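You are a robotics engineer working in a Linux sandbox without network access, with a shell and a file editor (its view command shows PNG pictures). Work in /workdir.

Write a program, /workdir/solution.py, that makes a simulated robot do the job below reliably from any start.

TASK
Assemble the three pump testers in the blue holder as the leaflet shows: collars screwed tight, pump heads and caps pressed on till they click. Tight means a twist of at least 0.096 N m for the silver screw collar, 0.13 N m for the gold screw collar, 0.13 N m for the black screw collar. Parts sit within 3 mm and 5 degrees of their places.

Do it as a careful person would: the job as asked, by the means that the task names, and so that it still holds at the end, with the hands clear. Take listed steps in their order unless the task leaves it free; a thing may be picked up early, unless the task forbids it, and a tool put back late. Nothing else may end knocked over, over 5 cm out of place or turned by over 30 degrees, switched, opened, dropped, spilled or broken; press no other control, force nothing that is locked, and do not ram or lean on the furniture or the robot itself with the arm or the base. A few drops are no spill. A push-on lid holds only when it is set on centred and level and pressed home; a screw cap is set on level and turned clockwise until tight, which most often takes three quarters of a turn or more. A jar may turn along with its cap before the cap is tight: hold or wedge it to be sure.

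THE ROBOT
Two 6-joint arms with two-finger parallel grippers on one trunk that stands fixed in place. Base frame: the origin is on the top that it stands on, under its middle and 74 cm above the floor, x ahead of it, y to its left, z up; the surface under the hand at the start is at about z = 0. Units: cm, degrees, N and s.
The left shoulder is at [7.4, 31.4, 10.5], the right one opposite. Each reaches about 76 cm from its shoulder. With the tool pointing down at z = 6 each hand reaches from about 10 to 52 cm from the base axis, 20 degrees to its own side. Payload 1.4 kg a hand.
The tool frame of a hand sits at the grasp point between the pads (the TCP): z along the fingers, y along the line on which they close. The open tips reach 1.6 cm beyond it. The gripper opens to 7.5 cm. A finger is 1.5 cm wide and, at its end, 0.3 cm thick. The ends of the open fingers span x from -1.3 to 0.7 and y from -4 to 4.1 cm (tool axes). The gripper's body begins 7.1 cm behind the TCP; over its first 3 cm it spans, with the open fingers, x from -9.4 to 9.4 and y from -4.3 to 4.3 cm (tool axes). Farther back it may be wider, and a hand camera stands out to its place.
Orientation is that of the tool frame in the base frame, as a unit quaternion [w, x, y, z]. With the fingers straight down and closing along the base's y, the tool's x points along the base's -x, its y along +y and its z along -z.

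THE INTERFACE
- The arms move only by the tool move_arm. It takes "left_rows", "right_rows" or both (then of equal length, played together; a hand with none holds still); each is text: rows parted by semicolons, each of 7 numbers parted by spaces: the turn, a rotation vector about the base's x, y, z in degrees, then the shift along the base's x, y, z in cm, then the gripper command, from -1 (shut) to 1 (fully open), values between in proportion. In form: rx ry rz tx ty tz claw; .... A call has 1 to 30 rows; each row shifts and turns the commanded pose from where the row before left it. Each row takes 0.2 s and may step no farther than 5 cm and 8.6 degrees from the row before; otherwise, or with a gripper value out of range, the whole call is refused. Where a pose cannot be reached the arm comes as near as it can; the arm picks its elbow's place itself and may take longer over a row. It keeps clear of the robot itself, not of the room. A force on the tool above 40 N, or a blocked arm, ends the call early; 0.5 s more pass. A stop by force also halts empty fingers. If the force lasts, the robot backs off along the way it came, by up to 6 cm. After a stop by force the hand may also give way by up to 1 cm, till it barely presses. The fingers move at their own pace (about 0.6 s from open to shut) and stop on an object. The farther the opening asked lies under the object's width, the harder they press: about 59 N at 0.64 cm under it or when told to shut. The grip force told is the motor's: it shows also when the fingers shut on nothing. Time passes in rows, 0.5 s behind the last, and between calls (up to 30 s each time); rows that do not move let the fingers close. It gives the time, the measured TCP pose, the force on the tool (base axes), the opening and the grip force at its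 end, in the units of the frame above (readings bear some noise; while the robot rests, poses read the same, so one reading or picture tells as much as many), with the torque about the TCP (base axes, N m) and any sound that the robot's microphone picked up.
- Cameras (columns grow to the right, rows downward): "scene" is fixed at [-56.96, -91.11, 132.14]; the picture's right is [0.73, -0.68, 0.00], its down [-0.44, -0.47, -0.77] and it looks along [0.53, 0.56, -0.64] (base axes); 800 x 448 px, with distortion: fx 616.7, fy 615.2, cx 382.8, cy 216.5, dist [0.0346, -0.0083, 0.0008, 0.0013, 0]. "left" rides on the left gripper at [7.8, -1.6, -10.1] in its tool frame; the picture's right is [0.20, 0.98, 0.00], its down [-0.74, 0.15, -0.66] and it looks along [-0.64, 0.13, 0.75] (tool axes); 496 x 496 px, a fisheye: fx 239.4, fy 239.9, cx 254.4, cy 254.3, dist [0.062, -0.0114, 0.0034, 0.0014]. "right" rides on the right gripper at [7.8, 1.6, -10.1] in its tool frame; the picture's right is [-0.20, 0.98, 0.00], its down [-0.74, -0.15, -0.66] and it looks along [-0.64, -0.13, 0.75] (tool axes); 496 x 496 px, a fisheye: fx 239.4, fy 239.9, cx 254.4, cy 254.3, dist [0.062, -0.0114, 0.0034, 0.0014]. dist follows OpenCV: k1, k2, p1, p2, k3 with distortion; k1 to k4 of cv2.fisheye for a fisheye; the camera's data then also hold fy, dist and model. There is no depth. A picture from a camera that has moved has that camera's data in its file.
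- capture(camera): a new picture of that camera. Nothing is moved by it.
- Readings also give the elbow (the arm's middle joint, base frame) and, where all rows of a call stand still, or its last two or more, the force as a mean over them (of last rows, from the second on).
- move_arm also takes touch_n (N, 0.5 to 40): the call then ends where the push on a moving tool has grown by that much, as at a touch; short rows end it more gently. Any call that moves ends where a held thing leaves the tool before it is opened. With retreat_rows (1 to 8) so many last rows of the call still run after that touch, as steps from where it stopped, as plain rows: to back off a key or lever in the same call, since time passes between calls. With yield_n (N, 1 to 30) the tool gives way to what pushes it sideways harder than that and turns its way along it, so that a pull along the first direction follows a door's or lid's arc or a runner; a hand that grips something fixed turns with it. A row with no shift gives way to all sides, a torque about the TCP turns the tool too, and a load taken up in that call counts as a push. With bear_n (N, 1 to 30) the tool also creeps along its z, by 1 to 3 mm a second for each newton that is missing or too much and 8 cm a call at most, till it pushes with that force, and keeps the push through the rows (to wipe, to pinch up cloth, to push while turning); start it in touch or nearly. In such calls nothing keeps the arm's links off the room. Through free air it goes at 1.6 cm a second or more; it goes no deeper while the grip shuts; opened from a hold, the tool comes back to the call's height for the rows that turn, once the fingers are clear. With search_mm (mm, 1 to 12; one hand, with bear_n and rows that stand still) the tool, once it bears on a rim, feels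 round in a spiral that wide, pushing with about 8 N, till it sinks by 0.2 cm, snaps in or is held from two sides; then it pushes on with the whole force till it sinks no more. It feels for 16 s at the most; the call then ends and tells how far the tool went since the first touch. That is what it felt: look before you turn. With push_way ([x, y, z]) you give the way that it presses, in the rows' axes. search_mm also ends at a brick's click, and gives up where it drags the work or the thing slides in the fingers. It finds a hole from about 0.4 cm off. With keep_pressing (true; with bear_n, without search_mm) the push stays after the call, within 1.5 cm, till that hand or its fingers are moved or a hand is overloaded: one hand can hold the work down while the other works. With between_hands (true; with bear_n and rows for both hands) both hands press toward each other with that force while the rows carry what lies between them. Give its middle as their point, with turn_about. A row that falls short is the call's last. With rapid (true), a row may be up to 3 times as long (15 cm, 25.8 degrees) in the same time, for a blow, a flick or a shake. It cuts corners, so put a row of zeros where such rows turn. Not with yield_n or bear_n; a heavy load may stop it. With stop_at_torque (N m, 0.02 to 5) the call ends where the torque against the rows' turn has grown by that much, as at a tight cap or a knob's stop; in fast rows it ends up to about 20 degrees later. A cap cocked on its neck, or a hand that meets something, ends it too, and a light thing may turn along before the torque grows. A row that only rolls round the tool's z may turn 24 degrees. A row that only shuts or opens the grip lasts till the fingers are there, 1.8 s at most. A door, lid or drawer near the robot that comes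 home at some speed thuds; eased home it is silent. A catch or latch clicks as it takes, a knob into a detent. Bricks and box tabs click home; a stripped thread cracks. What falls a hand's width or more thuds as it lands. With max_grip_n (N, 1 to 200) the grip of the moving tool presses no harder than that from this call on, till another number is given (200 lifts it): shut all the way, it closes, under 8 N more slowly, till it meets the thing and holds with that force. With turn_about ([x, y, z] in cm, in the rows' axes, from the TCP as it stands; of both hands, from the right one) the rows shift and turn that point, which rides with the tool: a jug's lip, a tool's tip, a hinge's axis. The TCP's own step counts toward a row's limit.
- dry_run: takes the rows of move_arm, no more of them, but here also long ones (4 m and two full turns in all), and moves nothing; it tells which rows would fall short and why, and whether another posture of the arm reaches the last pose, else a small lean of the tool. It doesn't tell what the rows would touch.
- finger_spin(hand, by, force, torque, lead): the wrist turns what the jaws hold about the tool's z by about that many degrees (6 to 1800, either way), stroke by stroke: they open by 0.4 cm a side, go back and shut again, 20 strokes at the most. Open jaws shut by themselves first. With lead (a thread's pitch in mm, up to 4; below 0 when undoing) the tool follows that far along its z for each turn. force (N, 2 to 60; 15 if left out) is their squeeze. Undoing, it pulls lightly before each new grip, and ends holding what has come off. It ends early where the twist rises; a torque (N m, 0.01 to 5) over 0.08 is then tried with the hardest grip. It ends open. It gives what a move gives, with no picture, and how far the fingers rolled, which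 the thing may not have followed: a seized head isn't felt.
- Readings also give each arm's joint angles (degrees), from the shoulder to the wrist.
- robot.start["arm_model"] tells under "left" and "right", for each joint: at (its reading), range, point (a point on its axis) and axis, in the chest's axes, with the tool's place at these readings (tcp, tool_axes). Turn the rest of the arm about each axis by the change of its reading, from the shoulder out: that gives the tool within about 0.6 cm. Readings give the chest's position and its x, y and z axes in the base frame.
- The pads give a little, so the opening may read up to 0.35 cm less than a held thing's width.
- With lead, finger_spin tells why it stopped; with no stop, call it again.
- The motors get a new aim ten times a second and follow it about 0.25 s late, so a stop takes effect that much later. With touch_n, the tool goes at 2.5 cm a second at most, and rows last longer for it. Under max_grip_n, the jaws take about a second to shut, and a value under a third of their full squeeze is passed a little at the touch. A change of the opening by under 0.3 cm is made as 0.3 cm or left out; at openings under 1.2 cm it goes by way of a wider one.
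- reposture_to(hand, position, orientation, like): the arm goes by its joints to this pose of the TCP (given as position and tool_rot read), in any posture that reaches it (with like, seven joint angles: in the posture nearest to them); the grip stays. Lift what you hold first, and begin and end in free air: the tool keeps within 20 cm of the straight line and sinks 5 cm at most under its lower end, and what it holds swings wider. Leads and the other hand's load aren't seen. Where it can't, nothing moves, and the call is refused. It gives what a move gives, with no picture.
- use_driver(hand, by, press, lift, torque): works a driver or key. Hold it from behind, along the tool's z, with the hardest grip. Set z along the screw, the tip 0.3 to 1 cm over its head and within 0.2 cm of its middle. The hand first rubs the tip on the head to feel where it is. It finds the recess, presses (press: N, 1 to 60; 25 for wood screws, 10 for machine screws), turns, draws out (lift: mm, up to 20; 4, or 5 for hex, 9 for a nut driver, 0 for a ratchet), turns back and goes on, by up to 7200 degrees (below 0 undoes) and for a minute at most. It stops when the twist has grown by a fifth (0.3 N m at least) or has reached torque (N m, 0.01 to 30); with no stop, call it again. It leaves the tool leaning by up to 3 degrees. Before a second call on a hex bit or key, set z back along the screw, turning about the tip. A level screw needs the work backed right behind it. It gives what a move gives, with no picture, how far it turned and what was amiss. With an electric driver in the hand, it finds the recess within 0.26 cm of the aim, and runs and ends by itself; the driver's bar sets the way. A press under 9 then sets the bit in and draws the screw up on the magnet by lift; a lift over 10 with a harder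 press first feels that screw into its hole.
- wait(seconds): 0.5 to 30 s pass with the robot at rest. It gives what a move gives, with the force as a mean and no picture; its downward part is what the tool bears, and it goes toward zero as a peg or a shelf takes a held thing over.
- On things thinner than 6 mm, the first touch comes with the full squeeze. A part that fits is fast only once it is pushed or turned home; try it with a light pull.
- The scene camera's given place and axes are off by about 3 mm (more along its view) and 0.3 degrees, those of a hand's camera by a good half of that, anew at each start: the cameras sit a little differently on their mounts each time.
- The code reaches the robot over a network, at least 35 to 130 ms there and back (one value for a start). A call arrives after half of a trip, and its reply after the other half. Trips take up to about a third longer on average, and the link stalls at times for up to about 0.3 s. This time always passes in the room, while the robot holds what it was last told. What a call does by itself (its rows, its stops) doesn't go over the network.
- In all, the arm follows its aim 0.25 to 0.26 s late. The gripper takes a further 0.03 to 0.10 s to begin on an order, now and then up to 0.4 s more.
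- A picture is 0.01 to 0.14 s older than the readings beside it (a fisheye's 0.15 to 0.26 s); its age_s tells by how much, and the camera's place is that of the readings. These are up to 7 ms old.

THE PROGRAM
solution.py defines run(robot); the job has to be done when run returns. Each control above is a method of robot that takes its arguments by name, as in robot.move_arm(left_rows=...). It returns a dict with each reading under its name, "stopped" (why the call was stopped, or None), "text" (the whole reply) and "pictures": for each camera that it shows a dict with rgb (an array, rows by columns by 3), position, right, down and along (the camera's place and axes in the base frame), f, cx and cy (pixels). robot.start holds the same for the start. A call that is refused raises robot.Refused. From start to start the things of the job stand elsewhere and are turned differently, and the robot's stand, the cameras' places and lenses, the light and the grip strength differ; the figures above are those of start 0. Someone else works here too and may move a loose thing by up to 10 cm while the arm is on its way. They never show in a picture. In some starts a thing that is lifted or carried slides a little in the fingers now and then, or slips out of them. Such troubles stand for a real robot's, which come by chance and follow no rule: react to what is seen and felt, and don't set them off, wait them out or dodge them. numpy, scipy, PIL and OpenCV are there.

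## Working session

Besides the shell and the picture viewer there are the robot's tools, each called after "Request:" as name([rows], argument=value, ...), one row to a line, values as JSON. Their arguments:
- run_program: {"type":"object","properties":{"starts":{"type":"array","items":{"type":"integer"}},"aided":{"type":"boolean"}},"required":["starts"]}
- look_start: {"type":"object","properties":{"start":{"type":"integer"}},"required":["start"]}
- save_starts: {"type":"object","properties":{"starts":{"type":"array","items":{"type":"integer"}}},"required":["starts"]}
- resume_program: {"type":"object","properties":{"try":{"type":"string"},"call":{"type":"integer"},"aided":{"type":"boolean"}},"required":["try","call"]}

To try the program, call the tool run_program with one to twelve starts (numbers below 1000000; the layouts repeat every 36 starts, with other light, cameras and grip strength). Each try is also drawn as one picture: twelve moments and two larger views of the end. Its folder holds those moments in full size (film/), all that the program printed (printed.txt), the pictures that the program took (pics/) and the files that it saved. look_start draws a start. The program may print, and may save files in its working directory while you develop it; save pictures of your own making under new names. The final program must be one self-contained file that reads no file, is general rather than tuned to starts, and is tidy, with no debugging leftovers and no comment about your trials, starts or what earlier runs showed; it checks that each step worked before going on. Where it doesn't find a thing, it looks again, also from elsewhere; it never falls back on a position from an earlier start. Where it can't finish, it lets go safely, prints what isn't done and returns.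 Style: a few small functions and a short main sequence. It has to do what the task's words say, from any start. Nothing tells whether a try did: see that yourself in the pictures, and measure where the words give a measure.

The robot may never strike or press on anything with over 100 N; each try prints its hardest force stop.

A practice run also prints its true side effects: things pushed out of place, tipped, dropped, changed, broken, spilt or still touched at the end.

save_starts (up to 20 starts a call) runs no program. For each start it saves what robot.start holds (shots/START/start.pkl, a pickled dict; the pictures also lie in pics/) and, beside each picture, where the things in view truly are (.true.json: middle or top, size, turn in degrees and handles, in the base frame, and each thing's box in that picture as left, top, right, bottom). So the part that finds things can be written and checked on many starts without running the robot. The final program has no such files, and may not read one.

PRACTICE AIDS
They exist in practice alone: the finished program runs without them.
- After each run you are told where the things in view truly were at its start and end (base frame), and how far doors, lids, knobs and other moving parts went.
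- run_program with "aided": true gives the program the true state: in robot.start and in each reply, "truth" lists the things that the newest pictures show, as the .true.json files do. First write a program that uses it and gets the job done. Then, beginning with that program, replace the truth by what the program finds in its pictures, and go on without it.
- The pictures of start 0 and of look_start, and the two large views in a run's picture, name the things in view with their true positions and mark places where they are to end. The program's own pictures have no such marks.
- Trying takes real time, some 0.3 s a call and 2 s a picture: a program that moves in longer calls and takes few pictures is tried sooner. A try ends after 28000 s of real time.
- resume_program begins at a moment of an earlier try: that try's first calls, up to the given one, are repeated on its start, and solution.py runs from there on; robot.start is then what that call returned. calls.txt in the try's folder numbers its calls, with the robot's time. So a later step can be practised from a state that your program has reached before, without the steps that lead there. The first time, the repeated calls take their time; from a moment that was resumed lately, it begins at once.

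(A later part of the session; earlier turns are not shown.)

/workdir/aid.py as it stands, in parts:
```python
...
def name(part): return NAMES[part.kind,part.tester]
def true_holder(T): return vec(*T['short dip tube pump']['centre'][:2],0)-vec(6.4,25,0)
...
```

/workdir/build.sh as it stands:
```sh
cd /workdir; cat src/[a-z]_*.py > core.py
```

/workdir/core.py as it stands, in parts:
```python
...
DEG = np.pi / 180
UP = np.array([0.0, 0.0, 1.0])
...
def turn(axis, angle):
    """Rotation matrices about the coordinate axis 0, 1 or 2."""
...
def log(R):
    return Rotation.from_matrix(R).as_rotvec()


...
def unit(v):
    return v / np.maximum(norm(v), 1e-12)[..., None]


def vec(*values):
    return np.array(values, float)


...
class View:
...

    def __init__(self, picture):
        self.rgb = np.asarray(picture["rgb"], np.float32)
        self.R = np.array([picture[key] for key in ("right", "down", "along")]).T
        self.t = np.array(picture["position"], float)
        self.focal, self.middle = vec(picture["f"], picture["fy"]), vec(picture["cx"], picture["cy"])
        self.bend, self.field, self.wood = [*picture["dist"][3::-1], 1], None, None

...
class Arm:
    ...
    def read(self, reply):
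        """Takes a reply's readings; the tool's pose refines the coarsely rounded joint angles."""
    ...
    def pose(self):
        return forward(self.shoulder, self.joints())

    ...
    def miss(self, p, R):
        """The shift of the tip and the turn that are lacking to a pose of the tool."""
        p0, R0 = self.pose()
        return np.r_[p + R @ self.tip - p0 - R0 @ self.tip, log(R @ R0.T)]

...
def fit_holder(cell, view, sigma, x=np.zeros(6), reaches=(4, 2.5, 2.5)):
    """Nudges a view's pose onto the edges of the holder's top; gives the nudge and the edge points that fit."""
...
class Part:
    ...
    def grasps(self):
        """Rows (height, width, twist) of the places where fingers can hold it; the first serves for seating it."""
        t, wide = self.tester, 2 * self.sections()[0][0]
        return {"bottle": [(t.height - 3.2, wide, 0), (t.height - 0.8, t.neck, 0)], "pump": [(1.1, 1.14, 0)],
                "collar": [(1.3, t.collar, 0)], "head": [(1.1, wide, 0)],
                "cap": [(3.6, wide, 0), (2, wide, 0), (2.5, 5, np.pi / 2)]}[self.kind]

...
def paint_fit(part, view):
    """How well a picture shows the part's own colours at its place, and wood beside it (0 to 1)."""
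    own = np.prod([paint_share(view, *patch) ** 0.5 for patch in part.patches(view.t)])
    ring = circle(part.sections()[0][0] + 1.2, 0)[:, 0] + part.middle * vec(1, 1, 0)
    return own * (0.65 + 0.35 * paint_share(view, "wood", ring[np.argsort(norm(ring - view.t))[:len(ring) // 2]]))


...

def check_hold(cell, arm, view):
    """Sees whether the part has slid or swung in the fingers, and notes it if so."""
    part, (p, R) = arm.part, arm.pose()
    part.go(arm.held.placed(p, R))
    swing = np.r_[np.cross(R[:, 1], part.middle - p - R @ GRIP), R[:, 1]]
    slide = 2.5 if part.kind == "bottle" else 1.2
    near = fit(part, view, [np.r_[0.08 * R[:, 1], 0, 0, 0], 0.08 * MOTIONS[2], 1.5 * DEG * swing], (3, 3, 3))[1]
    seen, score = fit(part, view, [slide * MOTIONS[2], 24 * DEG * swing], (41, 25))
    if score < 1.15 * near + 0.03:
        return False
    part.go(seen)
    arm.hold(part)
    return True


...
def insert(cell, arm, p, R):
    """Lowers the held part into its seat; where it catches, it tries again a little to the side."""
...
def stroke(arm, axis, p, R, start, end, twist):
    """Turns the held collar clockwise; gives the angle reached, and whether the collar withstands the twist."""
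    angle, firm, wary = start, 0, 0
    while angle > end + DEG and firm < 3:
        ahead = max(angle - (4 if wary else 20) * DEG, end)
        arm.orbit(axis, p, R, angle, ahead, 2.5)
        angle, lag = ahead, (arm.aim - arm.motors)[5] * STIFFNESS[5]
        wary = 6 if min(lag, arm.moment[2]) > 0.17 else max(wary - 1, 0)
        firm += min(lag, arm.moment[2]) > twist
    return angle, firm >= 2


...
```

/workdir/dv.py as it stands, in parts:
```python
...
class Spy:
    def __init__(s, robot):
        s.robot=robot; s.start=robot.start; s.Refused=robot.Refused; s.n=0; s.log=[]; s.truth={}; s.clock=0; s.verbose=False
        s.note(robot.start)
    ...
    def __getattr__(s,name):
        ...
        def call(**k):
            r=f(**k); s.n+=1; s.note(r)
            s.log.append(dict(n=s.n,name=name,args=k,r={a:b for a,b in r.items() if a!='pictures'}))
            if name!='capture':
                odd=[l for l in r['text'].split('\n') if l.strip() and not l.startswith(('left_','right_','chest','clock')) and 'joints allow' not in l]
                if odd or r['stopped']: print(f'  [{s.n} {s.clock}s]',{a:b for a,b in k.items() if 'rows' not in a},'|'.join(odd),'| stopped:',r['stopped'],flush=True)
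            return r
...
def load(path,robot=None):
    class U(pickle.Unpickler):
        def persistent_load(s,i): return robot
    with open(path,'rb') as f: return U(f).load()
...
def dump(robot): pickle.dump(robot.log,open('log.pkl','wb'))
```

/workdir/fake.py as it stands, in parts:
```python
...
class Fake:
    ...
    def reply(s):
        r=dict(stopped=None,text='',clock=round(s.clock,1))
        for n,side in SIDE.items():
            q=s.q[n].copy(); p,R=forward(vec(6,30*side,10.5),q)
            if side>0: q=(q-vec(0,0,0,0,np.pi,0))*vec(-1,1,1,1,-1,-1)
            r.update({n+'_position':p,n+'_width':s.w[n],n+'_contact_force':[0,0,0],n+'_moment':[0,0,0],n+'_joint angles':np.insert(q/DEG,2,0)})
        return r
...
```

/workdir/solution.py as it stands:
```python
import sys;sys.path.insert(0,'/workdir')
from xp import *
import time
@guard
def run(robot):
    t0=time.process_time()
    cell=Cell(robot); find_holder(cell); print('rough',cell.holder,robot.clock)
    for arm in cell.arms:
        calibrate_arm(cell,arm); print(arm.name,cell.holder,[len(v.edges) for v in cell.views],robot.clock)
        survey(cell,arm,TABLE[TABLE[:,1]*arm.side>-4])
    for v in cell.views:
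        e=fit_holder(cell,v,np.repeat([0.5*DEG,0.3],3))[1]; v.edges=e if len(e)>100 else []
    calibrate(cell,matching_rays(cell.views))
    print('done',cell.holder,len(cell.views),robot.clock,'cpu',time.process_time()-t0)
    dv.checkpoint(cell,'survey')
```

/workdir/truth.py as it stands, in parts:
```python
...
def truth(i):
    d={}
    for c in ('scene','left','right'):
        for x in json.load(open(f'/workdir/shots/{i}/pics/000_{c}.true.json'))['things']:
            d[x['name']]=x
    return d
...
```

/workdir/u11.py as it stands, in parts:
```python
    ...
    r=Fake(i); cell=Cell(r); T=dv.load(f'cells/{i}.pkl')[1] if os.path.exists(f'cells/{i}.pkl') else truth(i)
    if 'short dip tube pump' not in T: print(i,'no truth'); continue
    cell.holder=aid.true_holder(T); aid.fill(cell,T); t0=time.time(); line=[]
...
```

```bash
cd /workdir; sed -i 's/angle, lag = ahead, (arm.aim - arm.motors)\[5\] \* STIFFNESS\[5\]/angle, lag = ahead, (arm.aim - arm.motors - arm.bias)[5] * STIFFNESS[5]/' src/g_skills.py; sh build.sh
cat > tr.py <<'E'
"""dev tracing of core"""
import sys,time,pickle,copy,traceback,io
import numpy as np, core, dv, aid
from core import *
np.set_printoptions(linewidth=200,suppress=True,precision=2)
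G=dict(cell=None,robot=None,shots=[],out=None)
def P(*a):
    r=G['robot']
    if G['out'] is None: G['out']=open('trace.txt','w')
    print(f'[{r.n} {r.clock:.0f}]',*a,file=G['out'],flush=True)
def B(*a):
    P(*a); print(f'[{G["robot"].n} {G["robot"].clock:.0f}]',*a,flush=True)
def caller(k=2): return sys._getframe(k).f_code.co_name
def off():
    T=G['robot'].truth; c=G['cell']
    if 'off' not in G and 'short dip tube pump' in T and c.parts: G['off']=aid.true_holder(T)-c.holder*vec(1,1,0)
    return G.get('off',np.zeros(3))
def terr(part,R=None):
    x=G['robot'].truth.get(aid.name(part))
    if not x or part.p is None: return ''
    d=np.array(x['centre'])-off()-part.middle
    s=f'T-B {d}'
    if R is not None: s+=f' (along {d@unit(np.cross(UP,R[:,1])):.2f} across {d@R[:,1]:.2f})'
    return s+f' tilt {x["tilt"]}/{np.degrees(np.arccos(np.clip(part.R[2,2],-1,1))):.0f}'+(' OLD' if x['n']<G['robot'].n-1 else '')
def wrap(owner,name,after=None,before=None):
    f=getattr(owner,name)
    def g(*a,**k):
        c=caller()
        if before: before(c,*a,**k)
        r=f(*a,**k)
        if after: after(c,r,*a,**k)
        return r
    setattr(owner,name,g)
def light(cell):
    c=copy.copy(cell); c.views=[]; b=io.BytesIO(); dv.P(b).dump(c); return b.getvalue()
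def a_look(c,v,arm):
    v.n=G['robot'].n
    G['shots'].append(dict(n=v.n,caller=c,cell=light(G['cell']),arm=arm.name,view={k:x for k,x in v.__dict__.items() if k not in('rgb','arm')},truth=copy.deepcopy(G['robot'].truth),off=off(),part=G.get('part')))
    P('look',c,arm.name)
wrap(Arm,'look',a_look)
def a_fit(c,r,part,view,ranges,steps,hiding=()):
    if c in('orient',) or not hasattr(view,'n'): return
    R=view.arm.pose()[1]; d=r[0].middle-part.middle
    P(f'  fit {c} {part} score {r[1]:.2f} paint {paint_fit(r[0],view):.2f} moved {d} rot {log(r[0].R@part.R.T)/DEG}',terr(r[0],R))
wrap(core,'fit',a_fit)
wrap(core,'orient',lambda c,r,cell,part,views:part.kind in('bottle','cap') and P(f'  orient {part} {part.sureness:.1f}'))
def a_step(c,r,arm,p,R,free=True):
    if c!='settle': P(f'    step z {p[2]:.2f} miss {r} rot {arm.miss(p,R)[3:]/DEG} F {arm.force}')
wrap(Arm,'step',a_step)
wrap(Arm,'settle',lambda c,r,arm,p,R,*a:P(f'   settle {c} {p} miss {arm.miss(p,R)[:3]} rot {arm.miss(p,R)[3:]/DEG}'))
wrap(Arm,'line',lambda c,r,arm,p,R,pace=0,force=0:P(f'   line {c} {p} f {force} miss {arm.miss(p,R)[:3]} rot {arm.miss(p,R)[3:]/DEG} F {arm.force} w {arm.width}',arm.reply.get('heard','')))
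wrap(Arm,'travel',lambda c,r,arm,p,R,s:P(f'   travel {arm.name} {p} miss {arm.miss(p,R)[:3]} q {arm.motors/DEG}'))
wrap(Arm,'grip',lambda c,r,arm,*a:P(f'   grip {c} {a} w {arm.width} f {arm.reply[arm.name+"_finger_force"]}'))
def a_orbit(c,r,arm,axis,p,R,a,b,force=0,**o):
    T=turn(2,b); m=arm.miss(axis+T@(p-axis),T@R)
    P(f'    orbit {b/DEG:.0f} lag {(arm.aim-arm.motors-arm.bias)[5]*10:.2f} Mz {arm.moment[2]:.2f} miss {m[:3]} rot {m[3:]/DEG} F {arm.force} w {arm.width}')
wrap(Arm,'orbit',a_orbit)
def a_seen(c,r,cell,view,part):
    e=core.fit_holder(cell,view,np.repeat([0.3*DEG,0.2],3))[1]
    P(f'  as_seen {c} shift {r.p-part.p} edges {len(e)}')
wrap(core,'as_seen',a_seen)
def b_pick(c,cell,part,m):
    G['part']=cell.parts.index(part); G['hops']=0; G['t']=G['robot'].clock
    n=G['robot'].n; dv.save(dict(cell=light(cell),n=n,truth=G['robot'].truth,off=off()),f'ck_{n}.pkl'); save()
    P(f'PICK {part} {m.arm.name} at {part.middle} grasp {part.grasps().index(m.grasp)} pitch {m.pitch/DEG:.0f} spin {m.spin/DEG:.0f} score {m.score:.2f}','RELAY '+str(m.goal.middle) if m.goal.on_table else '',terr(part))
wrap(core,'pick',before=b_pick)
def b_sink(c,*a): G['hops']+=c=='insert'
wrap(core,'sink',lambda c,r,*a:P(f'   sink -> {r:.2f}'),b_sink)
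wrap(core,'check_hold',lambda c,r,*a:r and P('  SLID'))
def a_seat(c,r,cell,arm):
    part=cell.parts[G['part']]; P(f'DONE {part} hops {G["hops"]} time {G["robot"].clock-G["t"]:.0f}',terr(part))
    G.setdefault('sum',[]).append(f'{part.tester.bottle[0]}{part.kind[:2]}{G["hops"]}')
wrap(core,'seat',a_seat)
wrap(core,'search',before=lambda c,cell,part:P('SEARCH',part),after=lambda c,r,cell,part:P('FOUND',part,part.middle,terr(part)))
def a_explore(c,r,cell):
    P('holder',cell.holder,'off',off(),'leaflet',cell.leaflet,len(cell.views))
    for p in cell.parts: P('  ',p,None if p.p is None else p.middle,terr(p),'%.1f'%p.sureness)
wrap(core,'explore',a_explore)
wrap(Cell,'__init__',lambda c,r,cell,robot:G.update(cell=cell))
def cprint(*a): B(*a)
core.print=cprint
def save(): pickle.dump(G['shots'],open('shots.pkl','wb'))
def guard(f):
    def run(robot):
        robot=G['robot']=dv.Spy(robot); robot.say=P; t=time.process_time()
        try: f(robot)
        except Exception: traceback.print_exc(file=sys.stdout)
        finally: dv.dump(robot); save(); B(*G.get('sum',[]),'cpu %.0f'%(time.process_time()-t))
    return run
def unlight(b,robot=None):
    class U(pickle.Unpickler):
        def persistent_load(s,i): return robot
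    return U(io.BytesIO(b)).load()
def resume(path,robot):
    d=dv.load(path); robot.n=d['n']; robot.truth=d['truth']; G['off']=d['off']; G['cell']=unlight(d['cell'],robot); return G['cell']
E
python - <<'E'
s=open('dv.py').read()
s=s.replace("""if odd or r['stopped']: print(f'  [{s.n} {s.clock}s]',{a:b for a,b in k.items() if 'rows' not in a},'|'.join(odd),'| stopped:',r['stopped'],flush=True)""","""if odd or r['stopped']: s.say('  !!','|'.join(odd),'| stopped:',r['stopped'])""")
s=s.replace("s.verbose=False","s.say=print")
open('dv.py','w').write(s)
E
cat > dev_solution.py <<'E'
import sys;sys.path.insert(0,'/workdir')
import core,tr
run=tr.guard(core.run)
E
cp dev_solution.py solution.py; python -c "import solution"
```

```text
(no output)
```

Request:
run_program(starts=[8,1,19], aided=true)

```text
start 8: the program ran to its end; ended at 1291 s after 1122 calls; force stops 0; side effects: none; picture: runs/017_start8/film.png
truly, at the start (base frame, cm): serum tester bottle middle [23.7, -30.2, 4.1], turned 106.0 degrees; short dip tube pump middle [38.0, 23.0, 8.5], turned -90.0 degrees; foundation tester bottle middle [24.4, -15.4, 4.6], turned 154.0 degrees; medium dip tube pump middle [38.0, 35.0, 8.0], turned -90.0 degrees; cleanser tester bottle middle [16.4, -46.8, 5.3], turned 94.0 degrees; long dip tube pump middle [38.0, 29.0, 7.3], turned -90.0 degrees; silver screw collar middle [19.0, -36.6, 0.9], turned 144.0 degrees; silver pump head middle [13.8, 33.4, 0.8], turned 65.0 degrees; silver rimmed cap middle [21.6, 14.8, 1.4], turned -132.0 degrees; gold screw collar middle [40.0, -10.9, 0.9], turned 102.0 degrees; gold pump head middle [13.1, 21.5, 0.8], turned 108.0 degrees; gold rimmed cap middle [14.9, 0.9, 1.6], turned -13.0 degrees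; black screw collar middle [15.9, -11.7, 0.9], turned -18.0 degrees; black pump head middle [23.4, 32.3, 0.8], turned -111.0 degrees; black rimmed cap middle [31.9, -39.1, 1.8], turned 144.0 degrees; tester leaflet middle [54.1, -23.4, 13.3], turned -90.0 degrees
truly, at the end (base frame, cm): serum tester bottle middle [31.6, 6.5, 4.7], turned 90.0 degrees; short dip tube pump middle [31.6, 6.6, 6.5], turned -130.0 degrees; foundation tester bottle middle [31.6, -2.0, 5.2], turned 90.0 degrees; medium dip tube pump middle [31.6, -2.1, 7.0], turned -165.0 degrees; cleanser tester bottle middle [31.6, -10.5, 5.9], turned 90.0 degrees; long dip tube pump middle [31.5, -10.6, 7.7], turned -151.0 degrees; silver screw collar middle [33.6, -26.0, 0.9], turned 168.0 degrees; silver pump head middle [13.8, 33.4, 0.8], turned 65.0 degrees; gold screw collar middle [40.0, -10.9, 0.9], turned 102.0 degrees; gold pump head middle [13.1, 21.5, 0.8], turned 108.0 degrees; black screw collar middle [18.9, -18.3, 0.9], turned -41.0 degrees; black pump head middle [23.4, 32.3, 0.8], turned -111.0 degrees; black rimmed cap middle [31.9, -39.1, 1.8], turned 144.0 degrees; tester leaflet middle [54.1, -23.4, 13.3], turned -90.0 degrees; carton leaflet middle [50.6, 21.0, 13.3], turned 90.0 degrees
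truly, parts that move: brown shipping carton left top flap turns from 90 (shut) to 0 (open) degrees: 0 at the start, 0 to 0 on the way, 0 at the end; brown shipping carton front top flap turns from 90 (shut) to 0 (open) degrees: 0 at the start, 0 to 0 on the way, 0 at the end; brown shipping carton back top flap turns from 90 (shut) to 0 (open) degrees: 0 at the start, 0 to 0 on the way, 0 at the end
[268 360] Trying again: the cleanser bottle does not go in.
[333 436] Trying again: the fingers do not hold the serum pump.
[342 447] Trying again: the fingers do not hold the serum pump.
[478 603] Trying again: the fingers do not hold the serum collar.
[516 644] Trying again: the serum collar does not go in.
[553 687] Trying again: no room to put the serum collar down as it is held.
[579 719] Trying again: the fingers do not hold the cleanser collar.
[589 731] Trying again: the fingers do not hold the cleanser collar.
[600 744] Trying again: the fingers do not hold the cleanser collar.
[611 756] Trying again: the fingers do not hold the cleanser collar.
[620 768] Trying again: the fingers do not hold the cleanser collar.
[630 780] Trying again: the fingers do not hold the cleanser collar.
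[643 794] Trying again: the fingers do not hold the cleanser collar.
[656 809] Trying again: the fingers do not hold the cleanser collar.
[667 822] Trying again: the fingers do not hold the cleanser collar.
[676 833] Trying again: the fingers do not hold the cleanser collar.
[688 846] Trying again: the fingers do not hold the cleanser collar.
[698 858] Trying again: the fingers do not hold the cleanser collar.
[712 873] Trying again: the fingers do not hold the cleanser collar.
[725 888] Trying again: the fingers do not hold the cleanser collar.
[768 930] Trying again: the cleanser collar does not go in.
[832 1002] Trying again: the serum collar does not go in.
[1105 1270] Trying again: the serum collar does not go in.
[1105 1270] Stopping: too many tries with the collars.
[1122 1291] Not done: serum collar, foundation collar, cleanser collar, serum head, foundation head, cleanser head, serum cap, foundation cap, cleanser cap
[1122 1291] sbo6 fbo1 cbo1 spu1 fpu1 cpu2 cpu 64

start 1: the program ran to its end; ended at 4982 s after 3124 calls; force stops 0; side effects: none; picture: runs/017_start1/film.png
truly, at the start (base frame, cm): serum tester bottle middle [39.6, -30.7, 4.1], turned 74.0 degrees; short dip tube pump middle [38.0, 43.0, 8.5], turned -90.0 degrees; foundation tester bottle middle [12.1, -9.9, 4.6], turned 68.0 degrees; medium dip tube pump middle [38.0, 55.0, 8.0], turned -90.0 degrees; cleanser tester bottle middle [30.8, -4.4, 5.3], turned 118.0 degrees; long dip tube pump middle [38.0, 49.0, 7.3], turned -90.0 degrees; silver screw collar middle [26.1, -22.2, 0.9], turned -108.0 degrees; silver rimmed cap middle [14.8, 50.4, 1.4], turned -117.0 degrees; gold screw collar middle [14.0, 22.7, 0.9], turned 14.0 degrees; gold pump head middle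 [21.3, 32.5, 0.8], turned -141.0 degrees; gold rimmed cap middle [23.1, 44.4, 1.6], turned 106.0 degrees; black screw collar middle [15.2, -3.0, 0.9], turned -52.0 degrees; black pump head middle [14.3, 16.8, 0.8], turned -91.0 degrees; black rimmed cap middle [31.7, -33.9, 1.8], turned 106.0 degrees; tester leaflet middle [47.5, -4.6, 13.3], turned -92.0 degrees; carton leaflet middle [50.6, 41.0, 13.3], turned 90.0 degrees
truly, at the end (base frame, cm): serum tester bottle middle [39.6, -30.7, 4.1], turned 74.0 degrees; short dip tube pump middle [38.0, 43.0, 8.5], turned -90.0 degrees; foundation tester bottle middle [12.1, -9.9, 4.6], turned 68.0 degrees; medium dip tube pump middle [38.0, 55.0, 8.0], turned -90.0 degrees; cleanser tester bottle middle [30.8, -4.4, 5.3], turned 118.0 degrees; long dip tube pump middle [38.0, 49.0, 7.3], turned -90.0 degrees; silver screw collar middle [26.1, -22.2, 0.9], turned -108.0 degrees; silver rimmed cap middle [14.8, 50.4, 1.4], turned -117.0 degrees; gold screw collar middle [14.0, 22.7, 0.9], turned 14.0 degrees; gold pump head middle [21.3, 32.5, 0.8], turned -141.0 degrees; gold rimmed cap middle [23.1, 44.4, 1.6], turned 106.0 degrees; black screw collar middle [15.2, -3.0, 0.9], turned -52.0 degrees; black pump head middle [14.3, 16.8, 0.8], turned -91.0 degrees; black rimmed cap middle [31.7, -33.9, 1.8], turned 106.0 degrees; carton leaflet middle [50.6, 41.0, 13.3], turned 90.0 degrees
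truly, parts that move: brown shipping carton back top flap turns from 90 (shut) to 0 (open) degrees: 0 at the start, 0 to 0 on the way, 0 at the end; brown shipping carton front top flap turns from 90 (shut) to 0 (open) degrees: 0 at the start, 0 to 0 on the way, 0 at the end; brown shipping carton left top flap turns from 90 (shut) to 0 (open) degrees: 0 at the start, 0 to 0 on the way, 0 at the end
[245 394] Trying again: the serum bottle is not to be found.
[396 634] Trying again: the serum bottle is not to be found.
[547 864] Trying again: the serum bottle is not to be found.
[698 1105] Trying again: the serum bottle is not to be found.
[850 1354] Trying again: the serum bottle is not to be found.
[1001 1592] Trying again: the serum bottle is not to be found.
[1152 1838] Trying again: the serum bottle is not to be found.
[1305 2100] Trying again: the serum bottle is not to be found.
[1457 2353] Trying again: the serum bottle is not to be found.
[1610 2618] Trying again: the serum bottle is not to be found.
[1761 2858] Trying again: the serum bottle is not to be found.
[1912 3088] Trying again: the serum bottle is not to be found.
[2063 3325] Trying again: the serum bottle is not to be found.
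[2215 3560] Trying again: the serum bottle is not to be found.
[2366 3802] Trying again: the serum bottle is not to be found.
[2517 4040] Trying again: the serum bottle is not to be found.
[2668 4279] Trying again: the serum bottle is not to be found.
[2820 4518] Trying again: the serum bottle is not to be found.
[2971 4747] Trying again: the serum bottle is not to be found.
[3122 4975] Trying again: the serum bottle is not to be found.
[3122 4975] Stopping: too many tries with the bottles.
[3124 4982] Not done: serum bottle, foundation bottle, cleanser bottle, serum pump, foundation pump, cleanser pump, serum collar, foundation collar, cleanser collar, serum head, foundation head, cleanser head, serum cap, foundation cap, cleanser cap
[3124 4982] cpu 614

start 19: the program ran to its end; ended at 920 s after 770 calls; force stops 0; side effects: pt collar cleanser is still touched; picture: runs/017_start19/film.png
truly, at the start (base frame, cm): serum tester bottle middle [21.0, -18.0, 4.1], turned -156.0 degrees; short dip tube pump middle [38.0, 38.0, 8.5], turned -90.0 degrees; foundation tester bottle middle [33.9, -39.7, 4.6], turned 45.0 degrees; medium dip tube pump middle [38.0, 50.0, 8.0], turned -90.0 degrees; cleanser tester bottle middle [31.0, -15.8, 5.3], turned -156.0 degrees; long dip tube pump middle [38.0, 44.0, 7.3], turned -90.0 degrees; silver screw collar middle [10.7, -9.3, 0.9], turned -125.0 degrees; silver pump head middle [29.2, 32.5, 0.8], turned 1.0 degrees; silver rimmed cap middle [16.9, 9.5, 1.4], turned 87.0 degrees; gold screw collar middle [27.9, -22.4, 0.9], turned 170.0 degrees; gold pump head middle [22.6, 34.9, 0.8], turned 28.0 degrees; gold rimmed cap middle [15.0, 16.7, 1.6], turned -100.0 degrees; black screw collar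 middle [13.9, 0.2, 0.9], turned 141.0 degrees; black pump head middle [19.5, 24.1, 0.8], turned 162.0 degrees; black rimmed cap middle [34.2, -28.4, 1.8], turned 40.0 degrees; tester leaflet middle [53.4, -10.0, 13.3], turned -90.0 degrees
truly, at the end (base frame, cm): serum tester bottle middle [31.7, 21.4, 4.7], turned -90.0 degrees; short dip tube pump middle [31.6, 21.4, 6.5], turned -152.0 degrees; foundation tester bottle middle [31.6, 13.1, 5.2], turned 90.0 degrees; medium dip tube pump middle [31.0, 16.2, 7.9], turned -151.0 degrees; cleanser tester bottle middle [31.6, 4.6, 5.9], turned -90.0 degrees; long dip tube pump middle [30.8, 8.2, 8.6], turned -164.0 degrees; silver screw collar middle [26.5, 43.3, 0.9], turned -4.0 degrees; silver pump head middle [29.2, 32.5, 0.8], turned 1.0 degrees; silver rimmed cap middle [16.9, 9.5, 1.4], turned 87.0 degrees; gold screw collar middle [27.9, -22.4, 0.9], turned 170.0 degrees; gold pump head middle [22.6, 34.9, 0.8], turned 28.0 degrees; gold rimmed cap middle [15.0, 16.7, 1.6], turned -100.0 degrees; black screw collar middle [30.4, 5.8, 17.1], turned 169.0 degrees; black pump head middle [19.5, 24.1, 0.8], turned 162.0 degrees; black rimmed cap middle [34.2, -28.4, 1.8], turned 40.0 degrees; tester leaflet middle [53.4, -10.0, 13.3], turned -90.0 degrees
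0] Trying again: the fingers do not hold the serum collar.
[559 684] Trying again: the fingers do not hold the serum collar.
[573 698] Trying again: the fingers do not hold the serum collar.
[582 710] Trying again: the fingers do not hold the serum collar.
[590 720] Trying again: the fingers do not hold the serum collar.
[603 735] Trying again: the fingers do not hold the serum collar.
[612 746] Trying again: the fingers do not hold the serum collar.
[627 762] Trying again: the fingers do not hold the serum collar.
[638 776] Trying again: the fingers do not hold the serum collar.
[649 788] Trying again: the fingers do not hold the serum collar.
[657 799] Trying again: the fingers do not hold the serum collar.
[700 844] Trying again: the serum collar does not go in.
[754 906] Trying again: the cleanser collar does not go in.
[757 909] Trying again: no room to put the cleanser collar down as it is held.
[760 912] Trying again: no room to put the cleanser collar down as it is held.
[762 914] Trying again: no room to put the cleanser collar down as it is held.
[764 915] Trying again: no room to put the cleanser collar down as it is held.
[766 917] Trying again: no room to put the cleanser collar down as it is held.
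[768 918] Trying again: no room to put the cleanser collar down as it is held.
[768 918] Stopping: too many tries with the collars.
Traceback (most recent call last):
  File "/workdir/core.py", line 1685, in run
    assemble(cell)
    ~~~~~~~~^^^^^^
  File "/workdir/core.py", line 1678, in assemble
    raise Trouble(f"too many tries with the {kind}s")
core.Trouble: too many tries with the collars

During handling of the above exception, another exception occurred:

Traceback (most recent call last):
  File "/workdir/tr.py", line 86, in run
    try: f(robot)
         ~^^^^^^^
  File "/workdir/core.py", line 1688, in run
    back_off(cell)
    ~~~~~~~~^^^^^^
  File "/workdir/core.py", line 1645, in back_off
    set_down(cell, arm, max(free_spots(cell, arm.part), key=lambda spot: placing(cell, arm, spot)[0]))
    ~~~~~~~~^^^^^^^^^^^^^^^^^^^^^^^^^^^^^^^^^^^^^^^^^^^^^^^^^^^^^^^^^^^^^^^^^^^^^^^^^^^^^^^^^^^^^^^^^^
  File "/workdir/core.py", line 1584, in set_down
    p, R = carry(cell, arm, spot)
           ~~~~~^^^^^^^^^^^^^^^^^
  File "/workdir/core.py", line 1464, in carry
    raise Trouble(f"no room to put the {goal} down as it is held")
core.Trouble: no room to put the cleanser collar down as it is held
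[770 920] cbo1 sbo10 fbo1 spu1 fpu1 cpu1 cpu 51
```

```bash
cd /workdir; cut -c1-210 runs/017_start8/trace.txt | grep -v "travel\|look " | sed -n 1,135p
```

```text
[98 157]   orient serum bottle 2.1
[98 157]   orient foundation bottle 7.3
[98 157]   orient cleanser bottle 3.1
[98 157]   orient serum cap 10.6
[98 157]   orient foundation cap 24.7
[98 157]   orient cleanser cap 32.4
[98 157] holder [30.26 -2.23 -0.  ] off [1.34 0.23 0.  ] leaflet [ 43.06 -23.73  -0.  ] 29
[98 157]    serum bottle [ 22.25 -30.23   4.1 ] T-B [ 0.11 -0.2   0.  ] tilt 0/0 2.1
[98 157]    foundation bottle [ 23.25 -15.73   4.6 ] T-B [-0.19  0.1   0.  ] tilt 0/0 7.3
[98 157]    cleanser bottle [ 14.75 -47.48   5.3 ] T-B [0.31 0.45 0.  ] tilt 0/0 3.1
[98 157]    serum pump [36.69 22.76  8.45] T-B [-0.03  0.01  0.05] tilt 0/0 0.0
[98 157]    foundation pump [36.7  34.76  7.95] T-B [-0.04  0.01  0.05] tilt 0/0 0.0
[98 157]    cleanser pump [36.69 28.76  7.25] T-B [-0.03  0.01  0.05] tilt 0/0 0.0
[98 157]    serum collar [ 17.5  -36.98   0.9 ] T-B [0.16 0.15 0.  ] tilt 0/0 0.0
[98 157]    foundation collar [ 38.5  -11.23   0.9 ] T-B [0.16 0.1  0.  ] tilt 0/0 0.0
[98 157]    cleanser collar [ 14.5  -12.23   0.9 ] T-B [0.06 0.3  0.  ] tilt 0/0 0.0
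[98 157]    serum head [12.5  33.52  0.8 ] T-B [-0.04 -0.35  0.  ] tilt 0/0 0.0
[98 157]    foundation head [11.75 21.52  0.8 ] T-B [ 0.01 -0.25  0.  ] tilt 0/0 OLD 0.0
[98 157]    cleanser head [22.25 32.27  0.8 ] T-B [-0.19 -0.2   0.  ] tilt 0/0 0.0
[98 157]    serum cap [20.25 14.52  1.45] T-B [ 0.01  0.05 -0.05] tilt 90/90 10.6
[98 157]    foundation cap [13.5   0.52  1.59] T-B [0.06 0.15 0.01] tilt 90/90 24.7
[98 157]    cleanser cap [ 30.5  -39.23   1.74] T-B [ 0.06 -0.1   0.06] tilt 90/90 32.4
[98 157] PICK serum bottle right at [ 22.25 -30.23   4.1 ] grasp 0 pitch 15 spin 90 score 0.99  T-B [ 0.11 -0.2   0.  ] tilt 0/0
[101 185]   fit locate serum bottle score 0.62 paint 0.72 moved [0.08 0.06 0.  ] rot [ 0.   0.  -4.3] T-B [ 0.03 -0.26  0.  ] (along 0.26 across 0.04) tilt 0/0
[101 185]   orient serum bottle 2.1
[105 189]    settle approach [ 22.37 -30.4   10.87] miss [-0.01 -0.12  0.08] rot [-0.15  0.06  0.13]
[106 190]    line approach [ 22.37 -30.4    6.27] f 0 miss [ 0.06 -0.07 -0.09] rot [-0.06  0.63  0.29] F [0.2 0.6 2.1] w 4.2 
[109 193]    settle approach [ 22.37 -30.4    5.87] miss [-0.04  0.01  0.04] rot [-0.15  0.15 -0.11]
[110 195]    grip pick (0, 35) w 2.97 f 33.9
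[112 196]   fit pick serum bottle score 0.47 paint 0.86 moved [-0.01 -0.02 -0.  ] rot [0. 0. 0.] T-B [-0.   -0.46  0.1 ] (along 0.45 across 0.09) tilt 2/0
[113 198]    line pick [ 22.44 -30.51   7.34] f 0 miss [-0.1  -0.1   0.26] rot [-0.02  0.04 -0.04] F [-0.8  0.5 -3.5] w 2.97 
[114 199]    line pick [ 22.44 -30.51  10.84] f 0 miss [-0.03  0.14  0.35] rot [-0.03 -0.26  0.13] F [ 0.   0.1 -2.6] w 2.97 
[117 204]   fit check_hold serum bottle score 0.54 paint 0.58 moved [-0.01 -0.04  0.11] rot [-2.41 -0.02  0.01] T-B [-0.07 -0.49  0.2 ] (along 0.49 across 0.07) tilt 1/2
[117 204]   fit check_hold serum bottle score 0.53 paint 0.58 moved [ 0.   -0.04  0.1 ] rot [-2.56 -0.02  0.01] T-B [-0.08 -0.49  0.21] (along 0.49 across 0.08) tilt 1/3
[117 204]   as_seen carry shift [-0.05  0.03  0.08] edges 86
[122 208]    settle insert [30.23  5.95 11.52] miss [0.09 0.02 0.1 ] rot [ 0.25 -0.25  0.14]
[123 210]    line insert [30.23  5.95  9.82] f 0 miss [0.04 0.26 0.56] rot [ 0.7  -0.44  0.35] F [ 3.   2.1 -0.9] w 2.97 
[127 213]    settle insert [30.23  5.95  9.62] miss [-0.02 -0.02  0.04] rot [ 0.07 -0.11  0.12]
[128 214]     step z 9.28 miss [0.26 0.36 0.31] rot [ 0.82 -0.58  0.08] F [ 0.6  0.3 -1.2]
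[129 215]     step z 8.94 miss [0.22 0.3  0.1 ] rot [ 0.54 -0.4   0.08] F [ 1.1  1.6 -0.1]
[130 216]     step z 8.60 miss [ 0.25  0.32 -0.15] rot [ 0.56 -0.42  0.06] F [2.4 1.6 5.6]
[131 217]     step z 8.26 miss [ 0.19  0.35 -0.47] rot [ 0.45 -0.35  0.16] F [2.3 3.5 8.3]
[131 217]    sink -> 2.21
[132 218]    line insert [30.23  5.95  9.72] f 0 miss [0.21 0.08 0.17] rot [ 0.43 -0.32 -0.17] F [-2.1 -4.5 -2.3] w 2.97 
[137 224]    settle insert [30.23  6.11  9.62] miss [-0.05 -0.05 -0.33] rot [-0.14  0.19 -0.12]
[138 225]     step z 9.28 miss [0.07 0.07 0.02] rot [ 0.14  0.09 -0.1 ] F [2.2 2.4 2.1]
[139 226]     step z 8.94 miss [0.14 0.16 0.09] rot [ 0.36 -0.06 -0.1 ] F [ 0.8 -0.2  1.1]
[140 226]     step z 8.60 miss [ 0.1   0.1  -0.19] rot [ 0.29 -0.01 -0.1 ] F [1.7 1.6 2.3]
[141 227]     step z 8.26 miss [ 0.08  0.12 -0.58] rot [-0.05  0.23 -0.08] F [3.1 3.9 4.1]
[141 227]    sink -> 2.32
[142 228]    line insert [30.23  6.11  9.72] f 0 miss [ 0.2   0.23 -0.09] rot [ 0.39 -0.16 -0.2 ] F [-1.6 -2.5 -1.3] w 2.97 
[144 229]   fit check_hold serum bottle score 0.55 paint 0.60 moved [ 0.   -0.04  0.12] rot [-2.41 -0.01  0.01] T-B [-0.06 -0.56  0.12] (along 0.56 across 0.06) tilt 1/3
[144 229]   fit check_hold serum bottle score 0.55 paint 0.60 moved [ 0.   -0.04  0.12] rot [-2.47 -0.01  0.01] T-B [-0.06 -0.56  0.12] (along 0.56 across 0.06) tilt 1/3
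[149 234]    settle insert [30.23  5.79  9.62] miss [0.35 0.34 0.02] rot [ 0.83 -0.3  -0.29]
[150 235]     step z 9.28 miss [ 0.03  0.15 -0.36] rot [ 0.19  0.02 -0.15] F [2.8 2.5 0.8]
[150 235]    sink -> 3.12
[151 236]    line insert [30.23  5.79  9.72] f 0 miss [0.13 0.1  0.11] rot [ 0.21 -0.1   0.14] F [-0.6 -0.7 -0.2] w 2.97 
[156 241]    settle insert [30.39  5.95  9.62] miss [0.1  0.24 0.32] rot [ 0.71 -0.27  0.19]
[157 242]     step z 9.28 miss [0.17 0.2  0.15] rot [ 0.61 -0.21  0.08] F [5.  6.5 0.9]
[158 243]     step z 8.94 miss [ 0.02  0.22 -0.  ] rot [ 0.53 -0.14  0.16] F [4.1 6.2 1.4]
[159 244]     step z 8.60 miss [ 0.11  0.14 -0.29] rot [0.27 0.03 0.1 ] F [5.6 6.9 3.5]
[160 245]     step z 8.26 miss [ 0.13  0.14 -0.5 ] rot [ 0.18 -0.02  0.11] F [3.4 6.  8.2]
[160 245]    sink -> 2.24
[161 246]    line insert [30.39  5.95  9.72] f 0 miss [0.04 0.15 0.1 ] rot [ 0.19 -0.09 -0.07] F [-1.6 -2.4 -1.9] w 2.97 
[166 251]    settle insert [30.07  5.95  9.62] miss [0.13 0.14 0.09] rot [ 0.25 -0.03 -0.05]
[167 252]     step z 9.28 miss [-0.02 -0.03  0.21] rot [0.05 0.2  0.07] F [-4.1 -6.  -3.6]
[168 253]     step z 8.94 miss [-0.04 -0.04 -0.12] rot [ 0.03  0.23 -0.03] F [1.7 2.1 0.9]
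[169 254]     step z 8.60 miss [-0.13 -0.23 -0.34] rot [-0.32  0.56  0.01] F [5.7 6.8 2. ]
[170 255]     step z 8.26 miss [-0.21 -0.13 -0.55] rot [-0.5   0.34  0.25] F [3.3 4.2 6.5]
[170 255]    sink -> 2.29
[171 256]    line insert [30.07  5.95  9.72] f 0 miss [-0.06  0.02  0.16] rot [ 0.02  0.06 -0.01] F [-3.1 -4.4 -2.7] w 2.97 
[176 261]    settle insert [30.39  6.11  9.62] miss [-0.06 -0.03 -0.12] rot [-0.15  0.19  0.08]
[177 262]     step z 9.28 miss [-0.15 -0.18 -0.1 ] rot [-0.29  0.28  0.06] F [-1.5 -3.2 -2. ]
[178 263]     step z 8.94 miss [-0.18 -0.28 -0.22] rot [-0.35  0.44  0.  ] F [2.8 3.6 0.1]
[179 264]     step z 8.60 miss [-0.14 -0.2  -0.21] rot [-0.21  0.31  0.03] F [ 3.   4.  -0.1]
[180 265]     step z 8.26 miss [-0.1  -0.18 -0.2 ] rot [-0.24  0.13  0.04] F [2.8 4.4 0.1]
[181 266]     step z 7.92 miss [-0.13 -0.2  -0.09] rot [-0.29  0.17  0.06] F [3.1 5.4 0.2]
[181 266]    sink -> 1.49
[182 267]    line insert [30.51  6.28  6.52] f 3 miss [0.04 0.02 0.39] rot [ 0.25 -0.3   0.05] F [0.9 1.4 3.2] w 2.97 
[183 268]    line release [30.5   6.29  6.14] f 0 miss [-0.05 -0.03 -0.11] rot [-0.14  0.07  0.04] F [-0.4  1.8 -0.1] w 2.97 
[184 270]    grip release (4.17,) w 4.17 f 0.0
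[185 271]    line shift [30.55  6.28 10.23] f 0 miss [-0.02 -0.01 -0.02] rot [-0.22  0.18 -0.09] F [-2.6 -2.7 -1.7] w 4.17 
[187 272]   as_seen confirm shift [-0.02 -0.02  0.08] edges 75
[187 272]   fit confirm serum bottle score 0.49 paint 0.52 moved [ 0.16 -0.03 -0.05] rot [0. 0. 0.] T-B [-0.05 -0.05 -0.03] (along 0.05 across 0.05) tilt 0/0
[187 272] DONE serum bottle hops 6 time 115 T-B [ 0.09 -0.1   0.  ] tilt 0/0
[187 272] PICK foundation bottle right at [ 23.25 -15.73   4.6 ] grasp 0 pitch 15 spin 0 score 0.99  T-B [-0.19  0.1   0.  ] tilt 0/0
[190 276]   fit locate foundation bottle score 0.50 paint 0.52 moved [0.05 0.22 0.  ] rot [ 0.  0. -5.] T-B [-0.23 -0.12  0.  ] (along 0.21 across 0.16) tilt 0/0
[190 276]   orient foundation bottle 2.6
[192 279]    settle approach [ 23.18 -15.72  11.87] miss [ 0.01 -0.04  0.01] rot [-0.15  0.02 -0.01]
[193 280]    line approach [ 23.18 -15.72   7.27] f 0 miss [-0.04  0.03 -0.29] rot [-0.08  0.22  0.11] F [0.2 0.6 0.9] w 4.65 
[196 283]    settle approach [ 23.18 -15.72   6.87] miss [0.07 0.07 0.03] rot [-0.18  0.15  0.47]
[197 285]    grip pick (0, 35) w 3.46 f 33.7
[199 286]   fit pick foundation bottle score 0.39 paint 0.76 moved [-0.19 -0.12  0.  ] rot [0. 0. 0.] T-B [-0.1  -0.02 -0.  ] (along 0.07 across 0.07) tilt 0/0
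[200 287]    line pick [ 23.09 -15.77   8.35] f 0 miss [0.49 0.33 0.43] rot [ 0.77 -0.9  -0.18] F [ 1.1  0.9 -4.4] w 3.46 
[201 289]    line pick [ 23.09 -15.77  11.85] f 0 miss [0.24 0.25 0.54] rot [ 0.67 -0.59 -0.04] F [ 1.1 -0.1 -1.9] w 3.46 
[204 293]   fit check_hold foundation bottle score 0.46 paint 0.50 moved [ 0.04 -0.01  0.16] rot [ 0.02 -1.85  0.02] T-B [-0.33 -0.04 -0.09] (along 0.33 across -0.04) tilt 0/1
[204 293]   fit check_hold foundation bottle score 0.50 paint 0.50 moved [0.01 0.   0.28] rot [ 0.01 -0.47  0.  ] T-B [-0.3  -0.05 -0.21] (along 0.30 across -0.05) tilt 0/1
[204 293]   as_seen carry shift [ 0.21 -0.03 -0.04] edges 131
[208 296]    settle insert [30.35 -2.37 12.41] miss [-0.09 -0.07 -0.03] rot [-0.29  0.03  0.32]
[209 298]    line insert [30.35 -2.37 10.71] f 0 miss [0.06 0.12 0.15] rot [ 0.33 -0.    0.17] F [ 2.5  1.8 -0.2] w 3.46 
[211 299]    settle insert [30.35 -2.37 10.51] miss [ 0.03 -0.02  0.01] rot [ 0.1 -0.2  0.2]
[212 300]     step z 10.17 miss [-0.09 -0.11 -0.23] rot [-0.1   0.08  0.31] F [ 1.5  1.4 -0.4]
[213 301]     step z 9.83 miss [-0.   -0.09 -0.03] rot [-0.02  0.    0.04] F [ 1.1  2.6 -0.5]
[214 302]     step z 9.49 miss [-0.06  0.   -0.18] rot [-0.05 -0.1   0.54] F [1.3 1.3 1.8]
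[215 303]     step z 9.15 miss [ 0.02 -0.04 -0.17] rot [-0.04 -0.07  0.08] F [ 0.9  1.5 -0.4]
[216 303]     step z 8.81 miss [-0.   -0.05 -0.08] rot [-0.15 -0.02  0.42] F [2.8 1.4 1.5]
[216 303]    sink -> 1.48
[217 305]    line insert [30.36 -2.33  7.41] f 3 miss [0.15 0.04 0.12] rot [ 0.38 -0.45  0.09] F [0.7 1.7 5.5] w 3.46 
[218 306]    line release [30.26 -2.32  7.29] f 0 miss [-0.03 -0.06 -0.05] rot [-0.12  0.06  0.19] F [ 1.2  0.8 -0.3] w 3.46 
[219 307]    grip release (4.66,) w 4.65 f 0.1
[220 308]    line shift [30.29 -2.24 11.36] f 0 miss [0.03 0.1  0.23] rot [ 0.53 -0.42  0.05] F [ 1.  -0.2 -1.7] w 4.65 
[222 309]   as_seen confirm shift [0.11 0.06 0.03] edges 134
[222 309]   fit confirm foundation bottle score 0.52 paint 0.30 moved [-0.01 -0.04  0.15] rot [0. 0. 0.] T-B [-0.1  -0.12 -0.18] (along 0.10 across -0.12) tilt 0/0
[222 309] DONE foundation bottle hops 1 time 37 T-B [ 0.  -0.1  0. ] tilt 0/0
[222 309] PICK cleanser bottle right at [ 14.75 -47.48   5.3 ] grasp 0 pitch 15 spin 0 score 0.99  T-B [0.31 0.45 0.  ] tilt 0/0
[225 316]   fit locate cleanser bottle score 0.54 paint 0.54 moved [0.84 0.6  0.  ] rot [ 0.    0.   -1.88] T-B [-0.53 -0.15  0.  ] (along 0.54 across -0.10) tilt 0/0
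[225 316]   orient cleanser bottle 2.5
[230 321]    settle approach [ 15.36 -46.9   13.27] miss [-0.    0.16 -0.06] rot [-0.22 -0.09  0.16]
[231 322]    line approach [ 15.36 -46.9    8.67] f 0 miss [ 0.04  0.05 -0.2 ] rot [ 0.59  0.19 -0.09] F [-0.7 -1.8  0.9] w 5.35 
[233 324]    settle approach [ 15.36 -46.9    8.27] miss [ 0.03 -0.02  0.05] rot [ 0.03 -0.21 -0.19]
[234 326]    grip pick (0, 35) w 4.2 f 32.7
[236 327]   fit pick cleanser bottle score 0.42 paint 0.84 moved [-0.14  0.04 -0.  ] rot [0. 0. 0.] T-B [-0.39 -0.12 -0.  ] (along 0.40 across -0.10) tilt 0/0
[237 329]    line pick [ 15.37 -46.95   9.75] f 0 miss [ 0.35 -0.5   0.39] rot [-1.   -0.64  0.11] F [-0.6  0.6 -3.9] w 4.2 
[238 330]    line pick [ 15.37 -46.95  13.25] f 0 miss [ 0.09 -0.52  0.26] rot [-0.98 -0.38 -0.33] F [-1.5  1.7 -5.4] w 4.17 
[241 335]   fit check_hold cleanser bottle score 0.41 paint 0.57 moved [0.01 0.01 0.08] rot [ 0.   -0.21  0.  ] T-B [-0.34 -0.11  0.3 ] (along 0.35 across -0.11) tilt 1/1
[241 335]   fit check_hold cleanser bottle score 0.50 paint 0.56 moved [-0.04 -0.    0.35] rot [-0.01  1.03 -0.  ] T-B [-0.3  -0.1   0.03] (along 0.30 across -0.10) tilt 1/2
[241 335]   as_seen carry shift [ 0.09  0.05 -0.09] edges 100
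[245 339]    settle insert [ 30.26 -10.73  13.76] miss [ 0.   -0.1  -0.05] rot [ 0.14 -0.06 -0.23]
[246 340]    line insert [ 30.26 -10.73  12.06] f 0 miss [-0.08  0.04 -0.17] rot [-0.15  0.11  0.24] F [ 3.5  3.3 -0.3] w 4.17 
[251 345]    settle insert [ 30.26 -10.73  11.86] miss [-0.13 -0.13 -0.14] rot [-0.03  0.41 -0.13]
[252 345]     step z 11.52 miss [-0.05  0.05 -0.13] rot [-0.    0.08  0.16] F [2.3 2.8 0.8]
[253 346]     step z 11.18 miss [0.07 0.13 0.04] rot [ 0.28 -0.12  0.07] F [ 0.3  0.  -1.2]
[254 347]     step z 10.84 miss [ 0.09  0.06 -0.29] rot [ 0.28  0.03 -0.1 ] F [2.1 0.2 3.2]
[255 348]     step z 10.50 miss [ 0.07  0.12 -0.57] rot [-0.07 -0.26  0.09] F [2.5 2.5 7.8]
[255 348]    sink -> 2.31
```

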